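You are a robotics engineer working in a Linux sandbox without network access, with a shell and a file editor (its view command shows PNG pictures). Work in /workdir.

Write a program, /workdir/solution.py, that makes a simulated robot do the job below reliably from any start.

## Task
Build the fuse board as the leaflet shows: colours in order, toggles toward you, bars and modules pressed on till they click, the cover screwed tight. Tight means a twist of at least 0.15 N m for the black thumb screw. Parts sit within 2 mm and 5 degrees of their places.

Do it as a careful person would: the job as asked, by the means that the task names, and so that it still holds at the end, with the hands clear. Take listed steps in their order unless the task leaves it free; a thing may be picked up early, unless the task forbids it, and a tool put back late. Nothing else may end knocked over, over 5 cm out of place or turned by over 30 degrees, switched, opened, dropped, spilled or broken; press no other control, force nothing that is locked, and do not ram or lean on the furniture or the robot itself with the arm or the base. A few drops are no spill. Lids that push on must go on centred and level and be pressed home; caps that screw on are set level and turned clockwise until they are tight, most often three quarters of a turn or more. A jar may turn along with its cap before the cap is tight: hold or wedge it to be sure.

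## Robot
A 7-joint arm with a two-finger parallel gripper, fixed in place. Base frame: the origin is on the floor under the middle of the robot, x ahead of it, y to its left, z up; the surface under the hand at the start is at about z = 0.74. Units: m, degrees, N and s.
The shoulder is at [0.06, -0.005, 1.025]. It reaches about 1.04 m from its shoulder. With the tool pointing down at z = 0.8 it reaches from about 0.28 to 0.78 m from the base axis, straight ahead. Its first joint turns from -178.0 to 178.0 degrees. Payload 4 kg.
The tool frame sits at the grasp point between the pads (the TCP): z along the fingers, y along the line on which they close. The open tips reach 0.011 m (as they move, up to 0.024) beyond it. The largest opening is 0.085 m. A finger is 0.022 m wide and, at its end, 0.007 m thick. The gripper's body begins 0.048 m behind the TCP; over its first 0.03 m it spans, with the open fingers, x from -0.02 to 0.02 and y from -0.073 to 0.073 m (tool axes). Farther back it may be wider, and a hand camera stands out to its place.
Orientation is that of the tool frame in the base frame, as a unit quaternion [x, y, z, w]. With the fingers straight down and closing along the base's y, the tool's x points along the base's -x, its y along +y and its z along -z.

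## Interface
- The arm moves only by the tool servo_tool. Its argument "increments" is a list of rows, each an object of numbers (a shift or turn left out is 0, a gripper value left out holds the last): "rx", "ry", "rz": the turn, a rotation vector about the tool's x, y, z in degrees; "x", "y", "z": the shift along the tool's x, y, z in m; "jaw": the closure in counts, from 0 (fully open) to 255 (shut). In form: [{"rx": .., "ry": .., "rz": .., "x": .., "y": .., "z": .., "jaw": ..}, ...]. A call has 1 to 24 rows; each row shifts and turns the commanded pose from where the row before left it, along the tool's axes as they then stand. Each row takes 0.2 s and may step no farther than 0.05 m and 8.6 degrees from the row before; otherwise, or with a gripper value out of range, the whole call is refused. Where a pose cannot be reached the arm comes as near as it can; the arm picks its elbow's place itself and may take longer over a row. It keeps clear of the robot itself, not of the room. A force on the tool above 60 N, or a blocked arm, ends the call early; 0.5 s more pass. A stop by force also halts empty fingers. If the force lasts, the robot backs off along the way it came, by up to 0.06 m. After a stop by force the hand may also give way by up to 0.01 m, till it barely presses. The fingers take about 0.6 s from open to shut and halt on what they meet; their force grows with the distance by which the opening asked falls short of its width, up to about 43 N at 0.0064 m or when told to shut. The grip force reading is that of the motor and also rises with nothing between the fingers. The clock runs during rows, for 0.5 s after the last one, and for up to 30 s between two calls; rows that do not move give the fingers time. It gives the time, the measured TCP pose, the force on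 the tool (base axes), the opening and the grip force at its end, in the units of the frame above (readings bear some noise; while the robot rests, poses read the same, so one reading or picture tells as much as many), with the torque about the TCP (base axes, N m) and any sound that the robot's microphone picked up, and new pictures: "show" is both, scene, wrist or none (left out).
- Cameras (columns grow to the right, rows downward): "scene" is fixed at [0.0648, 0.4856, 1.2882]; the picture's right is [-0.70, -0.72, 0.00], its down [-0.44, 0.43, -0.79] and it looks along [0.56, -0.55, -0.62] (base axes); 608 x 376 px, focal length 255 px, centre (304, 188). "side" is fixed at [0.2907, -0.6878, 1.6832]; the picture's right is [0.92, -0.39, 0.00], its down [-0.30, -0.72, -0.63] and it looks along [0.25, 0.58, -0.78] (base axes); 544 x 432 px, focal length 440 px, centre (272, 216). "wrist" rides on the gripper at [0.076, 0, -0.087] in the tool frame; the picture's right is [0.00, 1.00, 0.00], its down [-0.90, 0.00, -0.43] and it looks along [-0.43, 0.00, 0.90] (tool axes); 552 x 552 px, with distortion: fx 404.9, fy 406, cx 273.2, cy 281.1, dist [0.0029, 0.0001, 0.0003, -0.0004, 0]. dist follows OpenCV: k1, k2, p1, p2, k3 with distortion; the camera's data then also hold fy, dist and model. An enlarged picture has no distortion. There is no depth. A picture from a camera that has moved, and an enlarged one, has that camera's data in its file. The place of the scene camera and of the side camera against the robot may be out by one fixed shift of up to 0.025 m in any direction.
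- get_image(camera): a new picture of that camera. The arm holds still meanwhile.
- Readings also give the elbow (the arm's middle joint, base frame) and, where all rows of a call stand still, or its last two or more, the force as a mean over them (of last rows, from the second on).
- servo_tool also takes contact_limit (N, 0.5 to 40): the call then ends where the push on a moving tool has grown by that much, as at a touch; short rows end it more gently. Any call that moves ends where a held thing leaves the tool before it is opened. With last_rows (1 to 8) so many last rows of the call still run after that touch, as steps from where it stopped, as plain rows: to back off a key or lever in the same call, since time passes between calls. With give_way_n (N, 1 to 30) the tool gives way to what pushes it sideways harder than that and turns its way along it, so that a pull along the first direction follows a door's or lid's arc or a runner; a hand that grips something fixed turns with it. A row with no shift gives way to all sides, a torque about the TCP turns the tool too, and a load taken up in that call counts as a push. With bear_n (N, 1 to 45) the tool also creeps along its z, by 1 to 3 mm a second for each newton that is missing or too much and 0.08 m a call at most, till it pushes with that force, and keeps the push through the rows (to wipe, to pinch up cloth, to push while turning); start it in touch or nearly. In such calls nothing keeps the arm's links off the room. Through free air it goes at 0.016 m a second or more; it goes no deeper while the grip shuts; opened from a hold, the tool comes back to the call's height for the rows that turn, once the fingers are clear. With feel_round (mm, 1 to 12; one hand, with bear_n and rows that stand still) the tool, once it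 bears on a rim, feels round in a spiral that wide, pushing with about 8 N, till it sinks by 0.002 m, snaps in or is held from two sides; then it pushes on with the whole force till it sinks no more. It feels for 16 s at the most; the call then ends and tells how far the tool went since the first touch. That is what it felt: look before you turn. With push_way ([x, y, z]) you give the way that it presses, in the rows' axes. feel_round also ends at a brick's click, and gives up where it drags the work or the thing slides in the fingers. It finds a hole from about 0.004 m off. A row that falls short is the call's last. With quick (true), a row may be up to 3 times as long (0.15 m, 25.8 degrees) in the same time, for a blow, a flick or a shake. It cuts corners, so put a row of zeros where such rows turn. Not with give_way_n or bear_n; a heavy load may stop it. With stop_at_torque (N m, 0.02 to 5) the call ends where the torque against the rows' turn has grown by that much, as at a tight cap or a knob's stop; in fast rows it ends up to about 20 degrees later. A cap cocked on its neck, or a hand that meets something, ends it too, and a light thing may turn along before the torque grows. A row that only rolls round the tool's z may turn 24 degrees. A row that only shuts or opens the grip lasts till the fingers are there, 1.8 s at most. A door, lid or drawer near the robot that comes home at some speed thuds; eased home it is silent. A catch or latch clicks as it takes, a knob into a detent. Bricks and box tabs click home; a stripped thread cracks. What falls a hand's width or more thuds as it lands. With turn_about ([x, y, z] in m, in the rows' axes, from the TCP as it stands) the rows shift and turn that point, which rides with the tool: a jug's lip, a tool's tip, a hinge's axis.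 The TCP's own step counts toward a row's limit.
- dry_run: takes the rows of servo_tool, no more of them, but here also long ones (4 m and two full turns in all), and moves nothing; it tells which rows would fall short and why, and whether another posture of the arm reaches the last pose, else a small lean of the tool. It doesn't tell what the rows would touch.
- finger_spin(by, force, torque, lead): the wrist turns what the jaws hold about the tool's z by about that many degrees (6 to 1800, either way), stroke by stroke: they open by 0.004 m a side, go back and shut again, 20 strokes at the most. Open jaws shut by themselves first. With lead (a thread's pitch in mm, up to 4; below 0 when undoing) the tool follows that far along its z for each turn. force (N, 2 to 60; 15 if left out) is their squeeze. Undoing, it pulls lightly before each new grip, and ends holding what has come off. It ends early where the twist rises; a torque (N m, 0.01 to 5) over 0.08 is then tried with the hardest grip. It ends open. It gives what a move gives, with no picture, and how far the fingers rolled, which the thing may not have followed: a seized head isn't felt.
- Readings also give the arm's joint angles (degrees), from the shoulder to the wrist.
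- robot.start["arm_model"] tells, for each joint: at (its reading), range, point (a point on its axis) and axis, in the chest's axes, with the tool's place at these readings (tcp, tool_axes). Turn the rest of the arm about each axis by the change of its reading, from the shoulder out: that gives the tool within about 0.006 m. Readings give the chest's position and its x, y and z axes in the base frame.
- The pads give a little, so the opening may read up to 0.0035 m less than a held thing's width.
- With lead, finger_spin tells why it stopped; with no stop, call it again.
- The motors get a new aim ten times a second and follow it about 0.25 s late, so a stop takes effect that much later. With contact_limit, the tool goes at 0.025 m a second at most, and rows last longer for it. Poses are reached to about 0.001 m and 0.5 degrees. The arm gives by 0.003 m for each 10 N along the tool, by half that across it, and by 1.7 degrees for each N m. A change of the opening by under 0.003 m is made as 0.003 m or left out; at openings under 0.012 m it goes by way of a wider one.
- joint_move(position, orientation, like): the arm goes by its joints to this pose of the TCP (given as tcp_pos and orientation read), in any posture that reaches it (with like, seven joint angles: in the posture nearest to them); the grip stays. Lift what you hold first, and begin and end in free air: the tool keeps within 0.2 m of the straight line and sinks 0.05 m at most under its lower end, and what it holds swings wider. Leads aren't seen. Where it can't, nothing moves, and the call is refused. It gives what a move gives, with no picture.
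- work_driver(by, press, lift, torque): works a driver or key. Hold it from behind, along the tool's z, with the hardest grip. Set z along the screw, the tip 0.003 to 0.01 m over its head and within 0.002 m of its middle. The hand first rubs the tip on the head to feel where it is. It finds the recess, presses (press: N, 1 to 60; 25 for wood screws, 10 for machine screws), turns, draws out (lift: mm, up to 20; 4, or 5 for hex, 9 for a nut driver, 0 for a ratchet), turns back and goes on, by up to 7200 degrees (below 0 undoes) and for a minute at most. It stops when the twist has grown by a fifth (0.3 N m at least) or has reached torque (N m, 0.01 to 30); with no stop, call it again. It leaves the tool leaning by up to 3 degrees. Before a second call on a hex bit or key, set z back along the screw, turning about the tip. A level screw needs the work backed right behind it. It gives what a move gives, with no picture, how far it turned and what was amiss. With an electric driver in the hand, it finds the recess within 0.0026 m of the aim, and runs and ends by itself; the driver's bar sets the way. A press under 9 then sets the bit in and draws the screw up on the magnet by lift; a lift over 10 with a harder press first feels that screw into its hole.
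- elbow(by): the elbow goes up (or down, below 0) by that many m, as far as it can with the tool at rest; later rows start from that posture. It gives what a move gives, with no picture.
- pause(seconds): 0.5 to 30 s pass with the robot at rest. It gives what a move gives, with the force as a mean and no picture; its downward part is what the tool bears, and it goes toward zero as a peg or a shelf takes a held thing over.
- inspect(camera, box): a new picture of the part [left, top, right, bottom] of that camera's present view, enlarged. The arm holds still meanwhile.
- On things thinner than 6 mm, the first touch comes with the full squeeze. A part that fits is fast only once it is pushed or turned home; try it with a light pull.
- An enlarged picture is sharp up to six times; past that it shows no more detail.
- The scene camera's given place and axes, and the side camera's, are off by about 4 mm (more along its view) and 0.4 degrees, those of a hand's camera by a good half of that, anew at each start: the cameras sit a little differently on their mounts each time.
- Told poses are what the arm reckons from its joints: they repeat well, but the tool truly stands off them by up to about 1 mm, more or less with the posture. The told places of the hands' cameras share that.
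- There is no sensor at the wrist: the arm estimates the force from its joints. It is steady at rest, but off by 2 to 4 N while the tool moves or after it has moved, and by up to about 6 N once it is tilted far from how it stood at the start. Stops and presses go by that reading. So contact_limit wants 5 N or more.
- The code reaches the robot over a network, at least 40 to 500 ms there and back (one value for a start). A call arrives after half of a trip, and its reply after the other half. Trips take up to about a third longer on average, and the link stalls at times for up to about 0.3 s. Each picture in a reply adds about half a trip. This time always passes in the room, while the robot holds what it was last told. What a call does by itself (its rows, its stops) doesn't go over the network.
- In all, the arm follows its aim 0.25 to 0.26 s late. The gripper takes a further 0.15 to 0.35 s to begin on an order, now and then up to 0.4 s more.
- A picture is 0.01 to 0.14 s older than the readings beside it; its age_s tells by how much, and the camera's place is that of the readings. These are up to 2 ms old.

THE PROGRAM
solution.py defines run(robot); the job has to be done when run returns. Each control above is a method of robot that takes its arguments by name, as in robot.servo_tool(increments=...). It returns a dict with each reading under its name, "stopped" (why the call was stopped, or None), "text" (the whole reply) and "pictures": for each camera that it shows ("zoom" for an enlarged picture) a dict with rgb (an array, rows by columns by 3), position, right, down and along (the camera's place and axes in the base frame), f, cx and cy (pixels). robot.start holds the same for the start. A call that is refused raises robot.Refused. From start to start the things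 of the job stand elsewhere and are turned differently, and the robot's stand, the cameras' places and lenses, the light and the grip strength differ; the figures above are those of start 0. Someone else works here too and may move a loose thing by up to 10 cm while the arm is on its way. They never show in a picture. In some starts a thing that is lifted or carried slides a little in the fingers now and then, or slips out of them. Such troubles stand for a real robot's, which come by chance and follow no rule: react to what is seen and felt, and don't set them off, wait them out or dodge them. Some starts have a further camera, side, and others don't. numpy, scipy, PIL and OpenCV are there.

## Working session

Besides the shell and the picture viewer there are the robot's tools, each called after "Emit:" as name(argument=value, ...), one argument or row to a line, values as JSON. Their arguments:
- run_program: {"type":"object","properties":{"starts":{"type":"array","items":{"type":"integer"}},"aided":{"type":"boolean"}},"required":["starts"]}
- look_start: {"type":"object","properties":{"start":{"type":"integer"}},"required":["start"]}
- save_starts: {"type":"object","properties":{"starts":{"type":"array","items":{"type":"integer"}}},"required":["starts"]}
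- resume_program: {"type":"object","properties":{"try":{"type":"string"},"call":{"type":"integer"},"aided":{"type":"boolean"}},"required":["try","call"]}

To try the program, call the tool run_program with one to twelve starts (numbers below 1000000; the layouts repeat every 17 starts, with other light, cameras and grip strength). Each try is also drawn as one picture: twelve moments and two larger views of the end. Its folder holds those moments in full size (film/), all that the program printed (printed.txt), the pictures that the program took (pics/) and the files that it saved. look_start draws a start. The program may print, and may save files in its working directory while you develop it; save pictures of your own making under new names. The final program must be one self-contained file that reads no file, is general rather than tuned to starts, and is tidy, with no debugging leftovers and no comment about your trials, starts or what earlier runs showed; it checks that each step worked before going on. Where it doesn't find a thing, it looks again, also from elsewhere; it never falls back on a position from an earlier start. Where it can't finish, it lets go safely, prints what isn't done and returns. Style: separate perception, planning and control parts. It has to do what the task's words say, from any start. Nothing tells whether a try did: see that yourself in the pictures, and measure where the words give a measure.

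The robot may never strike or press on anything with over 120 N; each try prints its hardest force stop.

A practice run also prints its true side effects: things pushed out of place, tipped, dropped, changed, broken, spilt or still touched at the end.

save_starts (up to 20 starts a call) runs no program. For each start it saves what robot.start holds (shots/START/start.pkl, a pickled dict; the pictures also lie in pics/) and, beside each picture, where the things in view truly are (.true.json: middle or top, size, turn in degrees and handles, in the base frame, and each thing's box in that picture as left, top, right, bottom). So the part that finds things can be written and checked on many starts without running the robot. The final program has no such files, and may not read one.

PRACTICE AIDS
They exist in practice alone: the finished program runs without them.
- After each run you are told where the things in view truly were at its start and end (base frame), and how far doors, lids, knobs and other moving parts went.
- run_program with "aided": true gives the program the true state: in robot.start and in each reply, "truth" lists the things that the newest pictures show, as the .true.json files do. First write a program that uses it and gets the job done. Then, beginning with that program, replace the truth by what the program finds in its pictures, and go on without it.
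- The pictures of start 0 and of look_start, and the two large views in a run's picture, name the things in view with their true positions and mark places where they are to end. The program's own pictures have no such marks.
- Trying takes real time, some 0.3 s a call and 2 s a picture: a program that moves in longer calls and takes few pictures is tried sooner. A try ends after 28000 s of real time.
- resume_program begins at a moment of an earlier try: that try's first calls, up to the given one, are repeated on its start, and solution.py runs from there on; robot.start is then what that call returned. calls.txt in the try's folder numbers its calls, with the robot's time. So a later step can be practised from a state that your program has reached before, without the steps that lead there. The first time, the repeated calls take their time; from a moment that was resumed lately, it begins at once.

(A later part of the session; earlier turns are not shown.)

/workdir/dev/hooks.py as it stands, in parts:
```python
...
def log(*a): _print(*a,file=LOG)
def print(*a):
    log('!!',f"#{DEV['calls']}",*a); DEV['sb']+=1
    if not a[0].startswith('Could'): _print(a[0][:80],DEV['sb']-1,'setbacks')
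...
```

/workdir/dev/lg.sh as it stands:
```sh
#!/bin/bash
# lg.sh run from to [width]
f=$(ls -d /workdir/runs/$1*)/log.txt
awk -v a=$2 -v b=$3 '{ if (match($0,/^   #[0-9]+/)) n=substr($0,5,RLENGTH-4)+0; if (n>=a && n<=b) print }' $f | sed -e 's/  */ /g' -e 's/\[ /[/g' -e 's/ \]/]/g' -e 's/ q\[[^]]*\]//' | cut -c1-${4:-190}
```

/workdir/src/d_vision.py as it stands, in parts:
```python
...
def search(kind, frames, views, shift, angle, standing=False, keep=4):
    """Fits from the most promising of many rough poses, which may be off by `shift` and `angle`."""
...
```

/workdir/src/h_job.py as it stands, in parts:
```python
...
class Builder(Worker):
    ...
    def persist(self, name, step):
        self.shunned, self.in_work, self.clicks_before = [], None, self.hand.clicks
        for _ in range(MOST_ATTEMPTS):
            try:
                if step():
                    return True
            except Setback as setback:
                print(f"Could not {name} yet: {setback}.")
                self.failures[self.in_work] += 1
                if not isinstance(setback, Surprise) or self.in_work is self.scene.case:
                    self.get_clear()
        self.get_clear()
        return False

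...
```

```bash
cd /workdir; for r in 53 58 61 64 66 62; do echo "--- $r"; grep -E '^!!|^END' runs/020_start$r/log.txt | sed 's/Could not //; s/ yet//' | cut -c1-120; done
```

```text
--- 53
!! #149 fit the green bar: it slid in the fingers.
!! #177 fit the green bar: the case is not where it was.
!! #205 fit the green bar: it slid in the fingers.
!! #243 fit the green bar: it slid in the fingers.
!! #280 fit the green bar: it slid in the fingers.
!! #328 fit the green bar: it slid in the fingers.
!! #336 Not done: fit the green bar; fit the cable entry; fit the cable entry; fit the cable entry; fit the cable entry;
END calls 336 t 708.4 cpu 48 pics 77 MB 204
--- 58
!! #523 fit the green breaker: there is no clear way.
!! #548 fit the green breaker: the arm fell short.
!! #573 fit the green breaker: the arm fell short.
!! #599 fit the green breaker: the arm fell short.
!! #624 fit the green breaker: the arm fell short.
!! #649 fit the green breaker: the case is not where it was.
!! #1023 The fuse board is built.
END calls 1023 t 2102.4 cpu 110 pics 212 MB 267
--- 61
!! #186 fit the green bar: there is no clear way.
!! #221 fit the green bar: it slid in the fingers.
!! #594 fit the purple breaker: the arm fell short.
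!! #618 fit the purple breaker: the arm fell short.
!! #642 fit the purple breaker: the arm fell short.
!! #666 fit the purple breaker: the arm fell short.
!! #694 fit the purple breaker: the case is not where it was.
!! #823 fit the blank: it slid in the fingers.
!! #843 fit the blank: it slid in the fingers.
!! #923 fit the comb: it slid in the fingers.
!! #1019 fit the thumb screw: it is not where it was.
!! #1212 The fuse board is built.
END calls 1212 t 2318.8 cpu 136 pics 269 MB 271
--- 64
!! #46 stand the case facing the robot: it slipped out of the fingers.
!! #220 fit the cable entry: the case is not where it was.
!! #519 fit the blue breaker: it slid in the fingers.
!! #647 fit the blank: it slid in the fingers.
!! #681 fit the blank: the arm fell short.
!! #731 fit the blank: the arm fell short.
!! #756 fit the blank: the arm fell short.
!! #776 fit the blank: it slid in the fingers.
!! #782 fit the blank: the arm fell short.
!! #810 fit the blank: the arm fell short.
!! #830 fit the blank: it slid in the fingers.
!! #836 fit the blank: the arm fell short.
!! #862 fit the blank: the arm fell short.
!! #869 Not done: fit the blank; fit the blank; fit the comb; fit the cover; fit the thumb screw; fit the thumb screw; t
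END calls 869 t 1822.0 cpu 108 pics 206 MB 261
--- 66
!! #186 fit the cable entry: it slid in the fingers.
!! #189 fit the cable entry: it slid in the fingers.
!! #237 fit the cable entry: it slid in the fingers.
!! #640 fit the blank: it slid in the fingers.
!! #665 fit the blank: the arm fell short.
!! #687 fit the blank: there is no clear way.
!! #708 fit the blank: there is no clear way.
!! #731 fit the blank: the arm fell short.
!! #755 fit the blank: the arm fell short.
!! #779 fit the blank: the arm fell short.
!! #801 fit the blank: there is no clear way.
!! #825 fit the blank: the arm fell short.
!! #850 fit the blank: the arm fell short.
!! #857 Not done: fit the blank; fit the comb; fit the cover; fit the thumb screw; fit the thumb screw; tighten the thum
END calls 857 t 1621.6 cpu 100 pics 199 MB 257
--- 62
!! #69 fit the blue bar: it slipped out of the fingers.
!! #569 fit the purple breaker: it slid in the fingers.
!! #603 fit the green breaker: the arm fell short.
!! #625 fit the green breaker: it slipped out of the fingers.
!! #650 fit the green breaker: the arm fell short.
!! #677 fit the green breaker: the arm fell short.
!! #700 fit the green breaker: it slid in the fingers.
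!! #705 fit the green breaker: the arm fell short.
!! #732 fit the green breaker: the arm fell short.
!! #764 fit the green breaker: the case is not where it was.
!! #807 fit the blank: it slipped out of the fingers.
!! #862 fit the blank: it slipped out of the fingers.
!! #903 fit the blank: it slipped out of the fingers.
!! #944 fit the blank: it slid in the fingers.
!! #974 fit the comb: it slid in the fingers.
!! #978 fit the comb: it slid in the fingers.
!! #1109 fit the thumb screw: it is not where it was.
!! #1136 fit the thumb screw: it slid in the fingers.
!! #1139 fit the thumb screw: it slid in the fingers.
!! #1195 fit the thumb screw: it slid in the fingers.
!! #1342 The fuse board is built.
END calls 1342 t 2965.3 cpu 144 pics 310 MB 270
```

```bash
cd /workdir && cat > dev/ins.py <<'EOF'
import sys,re,glob
def v(s): return ','.join(x.rstrip('.') for x in s.split())
for d in sorted(glob.glob(f'/workdir/runs/{sys.argv[1]}*')):
    out=[];name='';cur=None;last=None;hold=''
    for l in open(d+'/log.txt'):
        if l.startswith('=='): name=' '.join(l.split()[4:6]).split(' call')[0]; cur=None
        if l.startswith(' hold'):
            n=l.split()[1]; m=re.search(r'\[(.*?)\]',l); hold=m[1].split() if m else None
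        if l.startswith(' adjust'):
            a=re.search(r'\[(.*?)\]',l)[1].split(); e=l.split('err')[1].strip()
            if last=='bear' and cur: cur.append(f'felt({v(" ".join(a[:2]))})')
            else:
                if e=='1.2' or cur is None or last!='high': cur=[name[:8],'#'+n]; out.append(cur)
                cur.append(f'{"H" if e=="1.2" else "L"}({v(" ".join(a[:2]))})'); last='high' if e=='1.2' else 'low'
        if l.startswith(' line_up') and cur: cur[-1]+=l.split('sup')[1][1:4]; ln=l.split()[1]; cur[1]=cur[1].split('/')[0]+'/'+ln[4:]
        m=re.search(r'#(\d+).*?(cont=\S+|bear=\d+) .*rel\[(.*?)\] F \[(.*?)\]',l)
        if m and cur is not None:
            if 'TOUCH' in l or 'snap' in l or 'bear=40' in l or 'feel' in l: cur.append(f"{'T' if 'TOUCH' in l else 'F' if 'feel' in l else 'B'}{'*' if 'snap' in l else ''}({v(m[3])})")
            last='bear' if 'se5 bear=2 ' in l else last
        elif l.startswith('   #') and last=='bear': last=None
    print(d[-12:])
    for c in out:
        if len(sys.argv)<3 or re.search(sys.argv[2],c[0]): print('  ',' '.join(c))
EOF
python dev/ins.py 020 'blank' | cut -c1-200
```

```text
/020_start53
/020_start58
   blank #703/1 H(-0.4,1.1).62 L(-0.4,1.1).58 T(-0.9,-1.3,3) B*(-0.6,-1.1,-2.6) felt(-0.7,-0.9)
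   blank #755/2 H(0.3,0.8).61 L(0.1,0.6).56 T(-0.6,-1.1,2.6) B*(-0.9,-1,-2.9) felt(-0.9,-1.1)
/020_start61
   blank #772/1 H(0.5,-0.2).63 L(0.2,-0.2).62 T*(-0.2,0.2,-1.1) felt(-0.5,0.1)
   blank #846/2 H(0.5,-0.2).63 L(0.3,0.1).54 T(-1,0,4.7) B*(-0.8,0.3,-2.6) felt(-1,0.6)
/020_start62
   blank #831/16 H(-0.2,0).61 L(-0.1,-0).59 T(0.7,0.8,7.1) B*(1.1,1.1,0.7) felt(1.4,1.3)
   blank #946/2 H(1.3,-1.2).67 L(0.4,-0.4).54 T(-1,0.6,3.9) B*(-0.7,1.2,-2.2) felt(-1.4,1.2)
/020_start64
   blank #643/1 H(-0.1,0.5).61
   blank #649/4 H(-0.1,0.2).61 L(-0.1,0.5).48 T(0,-0.6,2.8) B*(-0.1,-0.7,-2.9) felt(1.7,-1.8)
/020_start66
   blank #587/3 H(-1.3,0.5).63 L(-0.9,0.2).58 T(-0.1,0.2,5.4) B*(0.3,0.4,0.3) felt(0.9,0.1)
```

```bash
cd /workdir && dev/lg.sh 020_start58 505 550 220 | cut -c1-220; python dev/ins.py 020_start58 'red|teal|break|black|yellow|blue b|orange|purple|green b' | cut -c1-200
```

```text
 #505 1014s se4 [439.2 -79.7 866.3] e1.1/0.4 rel[-1.1 -0.5 35.5] F [0.1 1. 1.2] w61.3 
 #506 1016s se8 [438.9 -79.8 866.9] e0.9/0.3 rel[-1. -0.8 36.1] F [0.5 0.9 1.5] w61.3 
 glance 507 True sight1.00 agr0.75 sup0.66 sight0.38 agr0.35 sup0.20
== 16 fit the green breaker call 507 t 1016.1 cpu 67 pics 126
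 #508 1022s se22 [628.1 271.9 897.] e2.3/0.3 F [1.1 1.1 1.4] w85.3 
 #509 1023s se1 [629.8 270.1 897.5] e1.0/0.2 F [1.6 1.3 0.7] w85.3 
 #511 1028s se22 [608.2 333.8 885.4] e1.2/0.6 F [0.8 0.6 1.1] w85.3 
 refine green breaker [510, 512] [647.7 292.6 749.2 -90.7 -0.2 0.] -> [647.3 292.3 749.3 -90.7 -0.3 0.1] sight1.9 agr0.70 new0.49 sup0.70 mk0.84
 pick green breaker [5.2 0. 66.4 0. 0. 180.] w45 c0.5 lean0
 #513 1036s se24 [647.6 287.5 851.4] e0.9/0.4 F [0.9 2.5 1.1] w61.3 
 last_look 514 [0.9 -0.1 -0.] sight0.96 agr0.71 sup0.73
 #515 1037s se2 cont=12 [648.5 287.8 843.] e1.4/0.4 F [1.7 1.8 2.3] w61.3 
 #516 1039s se4 cont=8.0 [648. 287.3 828.9] e0.5/0.4 F [0.5 2. 2.4] w61.3 
 #517 1040s se4 cont=8.0 [648.5 287.3 816.1] e1.3/0.5 F [0.2 -0.2 0.5] w61.3 
 #518 1042s se1 [648.1 287.3 816.3] e1.3/0.5 F [-0.2 0.5 1.3] w45.1 
 #519 1044s se6 cont=20 [648.2 287.1 846.3] e1.3/0.5 F [1.3 0.5 -0.9] w45.1 
 hold 520 [-0.4 -0.1 -0.2 -0.5 -0.1 -0.2] sup0.72 agr0.68
 stretch
 #521 1048s se9 [648. 286.7 924.] e0.9/0.5 F [0.4 2.1 -1.6] w45.1 
 #522 1050s se7 [554.6 241.3 1000.8] e0.9/0.5 F [1.1 0.9 -0.3] w44.8 
 #523 1053s jo0 [466.8 -105.1 1060.4] e0.4/0.2 F [0.6 1.5 -0.6] w44.8 
!! #523 Could not fit the green breaker yet: there is no clear way.
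 put_down [680. -0. 740. 0. 0. 0.] lean0
 #524 1059s se24 [685.9 0.5 861.4] e0.8/0.2 F [0.4 0.1 0.3] w44.8 
 #525 1060s se2 [686. -0.1 837.2] e0.5/0.2 F [0.3 2.3 -0.2] w44.8 
 #526 1062s se7 cont=10 [685.5 0.6 811.5] e0.9/0.2 F [1.9 0.6 2.4] w44.8 
 #527 1066s se14 cont=6 [686.1 0.5 806.6] e6.8/0.1 F [-0.2 0.4 2.4] w44.8 TOUCH 
 #528 1067s se1 [686.2 0.5 806.6] e0.1/0.0 F [-0.2 0.4 2.3] w61.3 
 #529 1068s se4 [685.4 0.1 841.6] e0.8/0.1 F [1.8 2.6 1.5] w61.3 
 #530 1071s se8 [685.9 -0.5 867.9] e0.7/0.0 F [0.7 -0.9 1.9] w61.3 
 #531 1073s se6 [690.4 -31. 886.] e0.7/0.2 F [-0.6 1.3 1.8] w85.3 
 #533 1077s se16 [648.9 30.3 881.7] e0.7/0.2 F [-1. 2.6 1.7] w85.3 
 refine green breaker [532, 534] [680.5 0.7 739.7 0. 0. 0.1] -> [681.1 0.9 740. 0.2 -0.2 0.] sight2.0 agr0.82 new0.77 sup0.77 mk0.94
 pick green breaker [5.2 0. 66.4 0. 0. 180.] w45 c0.5 lean0
 #535 1081s se13 [685.9 0. 841.2] e0.8/0.2 F [1.1 1.5 2.7] w61.3 
 last_look 536 [0.1 0.3 -0.3] sight1.00 agr0.72 sup0.70
 #537 1083s se2 cont=12 [685.8 0.3 831.5] e1.0/0.3 F [0.8 1.6 1.1] w61.3 
 #538 1084s se4 cont=8.0 [685.9 0.5 818.7] e1.3/0.1 F [0.8 2.2 3.2] w61.3 
 #539 1086s se4 cont=8.0 [685.7 1.2 806.] e1.2/0.2 F [-0.6 0.9 2.7] w61.3 
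 #540 1087s se1 [685.8 1.1 806.4] e1.1/0.2 F [-0.4 0.8 2.9] w44.8 
 #541 1090s se7 cont=20 [685.6 2.1 836.1] e0.9/0.2 F [1.4 0.7 -1.3] w44.8 
 hold 542 [-0.5 0. 0.4 0. -0. 0.1] sup0.74 agr0.66
 #543 1096s se24 [439. -98.1 922.1] e0.8/0.3 F [1. 1.3 2.1] w44.8 
 #544 1097s se4 [438.7 -98.3 911.6] e1.1/0.3 F [0.6 0.5 1.7] w44.8 
 stretch
 #545 1100s se8 [439. -98.3 924.7] e0.9/0.3 F [0.6 0.4 -1.6] w44.8 
 #546 1102s se6 [438.9 -98.1 1000.] e0.9/0.4 F [0.1 1.5 -0.8] w44.8 
 #547 1103s jo0 [467.2 -104.9 1060.4] e0.6/0.2 F [0.6 1. -0.3] w44.8 
 #548 1106s se8 [439.8 -97.6 911.4] e0.4/0.3 F [0.5 0.8 2.5] w44.8 
!! #548 Could not fit the green breaker yet: the arm fell short.
 #549 1108s se8 [439.5 -97.6 924.4] e0.3/0.3 F [0.1 2.4 -1.1] w44.8 
 put_down [680. -0. 740. 0. 0. 0.] lean0
 #550 1114s se24 [685.7 0.6 836.4] e0.9/0.2 F [0.3 1.2 0.7] w44.8 
/020_start58
   blue bar #73/0 L(-0.7,0.7).60 T(-0.5,0.4,1.3) B*(-0.8,0.1,0.3) felt(0.8,0)
   green ba #121/43 L(0.6,0.1).46 T(0.4,0.3,1.6) B*(-0.3,0.9,-2.6) felt(0.3,-0.9)
   red isol #288/30 H(-0.3,0.1).63 L(-0.2,0.4).61 T(-0.8,-0.7,6.2) B*(-1,-1.2,0.3) felt(-1.5,-1.4)
   teal lea #339/0 H(0.6,-0.9).62 L(0.9,-0.6).57 T(-0.5,-0.6,6.2) B*(-0.7,-0.3,-0.1) felt(-0.8,-0.4)
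   black br #369/1 H(-0.2,1.4).67 L(-0.3,0.8).61 T(-0.1,0.8,5.2) B*(-0.1,-0.4,-0.1) felt(-0.2,-0.9)
   yellow b #398/2 H(0.3,0.5).64 L(-0.2,0.7).60 T(-0.5,0.4,5.4) B*(0.1,-0.5,-0.1) felt(-0.3,-1)
   blue bre #430/0 H(0.2,0.6).62 L(0.1,0.7).59 T(-0.9,0.3,5.4) B*(-0.1,-0.8,-0.3) felt(-0.4,-1)
   orange b #459/2 H(0.2,0.4).65 L(-0.1,0.5).59 T(-0.3,-0.1,5.5) B*(-0.1,-0.9,0) felt(-0.6,-0.9)
   purple b #492/6 H(0.5,0.4).60 L(0.3,0.3).49 T(-0.1,0.5,5.8) B*(0.2,-0.7,0.4) felt(-0.4,-0.2)
   green br #665/1 H(0.3,-0.9).39 L(0.5,-0.7).31 T(-0.8,0.2,4.7) B*(-0.8,0.7,-0.5) felt(-0.7,0.8)
```

```bash
cd /workdir && python dev/ins.py 020_start6 'red|teal|black|yellow|blue br|orange|purple|green br' | cut -c1-150; grep -h ^corr runs/020_start*/log.txt
```

```text
/020_start61
   red isol #415/0 H(0.8,0.5).69 L(0.4,0.4).74 T(-0.4,0.4,6.4) B*(-0.9,0.5,0.5) felt(-1.1,0.3)
   teal lea #444/0 H(0.4,-0.1).68 L(0.3,0).70 T(-0.6,0,6.7) B*(-0.8,0.1,0.6) felt(-1,0.1)
   black br #474/0 H(0.6,-0.2).68 L(0.3,-0.2).68 T(-0.8,1,6.3) B*(-0.7,0.4,-1.1) felt(-0.6,0.7)
   yellow b #503/0 H(0.6,-0.3).66 L(0.1,-0.3).69 T(-0.7,0.4,6.9) B*(-0.4,0.8,-0.1) felt(-0.4,1)
   blue bre #532/1 H(0.6,-0.5).67 L(0.2,-0.2).64 T(-0.2,1.2,5.7) B*(-0.3,0.6,0.4) felt(-0.8,0.5)
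   orange b #561/3 H(0.5,-0.5).66 L(0.2,-0).64 T(-0.7,0.5,5.9) B*(-0.4,0.3,0.1) felt(-0.7,0.3)
   purple b #689/10 H(-0.5,0.1).45
   purple b #710/1 H(-0.2,-0.4).54 L(0,-0.2).46 T(-0.8,1.2,6.1) B*(-0.1,1.1,0.3) felt(0.2,1.3)
   green br #742/0 H(1.1,-0.2).64 L(-0,-0.3).64 T(-0.2,0.4,5.9) B*(0,0.6,-0.1) felt(-0.1,1.1)
/020_start62
   red isol #362/0 H(0.2,-0.5).67 L(-0,-0.3).73 T(-0.6,0.9,6.2) B*(-0.4,0.9,0.3) felt(-0.4,0.8)
   teal lea #414/0 H(0.3,-0.6).65 L(0,-0.3).69 T(-0.7,0.7,6.4) B*(-0.6,0.7,0.7) felt(-0.6,0.7)
   black br #446/1 H(0.5,-0.5).66 L(-0,-0.6).67 T(-0.8,1,6) B*(-0.3,1.6,0.4) felt(-0.8,1.6)
   yellow b #474/0 H(0.4,-0.5).64 L(0.1,-0.7).65 T(-0.7,0.2,6.1) B*(-0.3,0.7,0.6) felt(-0.7,0.8)
   blue bre #505/0 H(0.7,-0.7).65 L(0.1,-0.2).62 T(-0.7,0.7,5.6) B*(-0.3,1.2,0.4) felt(-0.7,1.3)
   orange b #534/1 H(0.6,-0.7).65 L(0.4,-0.5).64 T(-0.8,0.3,5.3) B*(-0.4,1.1,0.4) felt(-0.6,1)
   purple b #571/6 H(0.2,-0.8).67 L(0.1,-0.4).63 T(-1.1,1.2,6.2) B*(-0.3,1.3,0.7) felt(-0.7,1.6)
   green br #759/22 H(-0.8,-1.5).42
   green br #779/20 H(-0.7,-0.6).63 L(-0.6,-0.2).46 T(0.4,0.5,5.8) B*(0.4,1.3,0.5) felt(-0,1.6)
/020_start64
   red isol #349/15 H(-0.5,0.1).66 L(-0.4,-0.3).69 T(-0.5,-0.4,5.6) B*(-0.4,-0.7,-0.2) felt(-0.1,0.3)
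   teal lea #421/0 H(0.2,1.1).64 L(-0.3,0.9).66 T(-0.4,-0.7,6.6) B*(-0.4,-0.5,-0.1) felt(-0.4,-0.5)
   black br #454/0 H(0.4,0.5).63 L(-0.1,0.5).61 T(0.3,0.5,5.2) B*(0,-0.5,-0.7) felt(0.1,-0.8)
   yellow b #484/0 H(-0.1,0.6).63 L(-0,0.3).59 T(-0.3,0.6,5.5) B*(-0.1,-0.5,-0.4) felt(-0,-0.8)
   blue bre #515/0 H(0,0.7).65
   blue bre #521/1 H(0.1,0.4).65 L(0.1,0.4).58 T(-0.2,-0.2,5.2) B*(0,-0.7,-0.1) felt(0.1,-0.6)
   orange b #549/1 H(0.1,0.1).64 L(0.1,0.1).59 T(-0.4,0.4,5) B*(-0.5,-0.6,-0.8) felt(-0.6,-0.9)
   purple b #581/0 H(1,-0.8).60 L(1,-0.4).57 T(-0.7,0.6,5.2) B*(-0.5,0.1,-0.3) felt(-0.8,0)
   green br #612/1 H(-0.4,1).64 L(-0.3,0.8).59 T(-0.5,0.7,5.5) B*(0.1,-0.7,-0.4) felt(0.1,-0.5)
/020_start66
   red isol #343/15 H(-1,0.4).74 L(-0.2,0.3).74 T(0.1,-0.3,6.1) B*(0,-0.2,-0.6) felt(-0.1,-0.3)
   teal lea #374/0 H(0.7,-1.1).69 L(0.4,-0.7).68 T(-0.3,0.6,5.9) B*(-0.4,0.9,-0.1) felt(-0.2,0.9)
   black br #406/0 H(-0.6,0.4).67 L(-0.3,0.5).69 T(0.3,0.2,5.5) B*(0.1,0.2,0) felt(0.5,0.3)
   yellow b #435/0 H(0.7,-1.1).67 L(0.2,-0.9).67 T(0.1,1.1,6.2) B*(-0,1.2,0.2) felt(-0.1,1.5)
   blue bre #464/0 H(0.2,-0.8).68 L(0.4,-0.8).63 T(0.2,0.5,5.2) B*(0.2,1.2,0.3) felt(0.2,1.3)
   orange b #493/0 H(0.1,-0.7).68 L(-0.1,-0.6).62 T(-0.2,0.6,4.7) B*(-0.3,0.9,-0.1) felt(0,1.3)
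   purple b #525/1 H(-1.1,0.5).62 L(-0.7,0.4).63 T(-0.4,0.5,6.1) B*(-0.3,0.1,-0) felt(0.3,0.2)
   green br #556/1 H(0.4,-1.3).68 L(0.5,-0.7).65 T(0.2,0.2,6) B*(0.3,1,0) felt(0.2,1.4)
corr [ 0.5  0.8  0.9  0.2 -0.  -0. ]
corr [-0.6  1.2 -0.3  0.2  0.1 -0.1]
corr [ 0.4 -0.3  1.   0.1  0.1 -0. ]
corr [-3.8  3.7 -2.6  0.2  0.1 -0.1]
corr [-1.4  1.6  0.9  0.1 -0.   0.1]
corr [ 1.  -0.2 -0.4  0.2 -0.2  0.1]
```

```bash
cd /workdir && wc -l src/*
```

```text
   295 src/a_geometry.py
   269 src/b_parts.py
   123 src/c_arm.py
   453 src/d_vision.py
   329 src/e_scene.py
   429 src/f_plan.py
   174 src/g_control.py
   539 src/h_job.py
  2611 total
```

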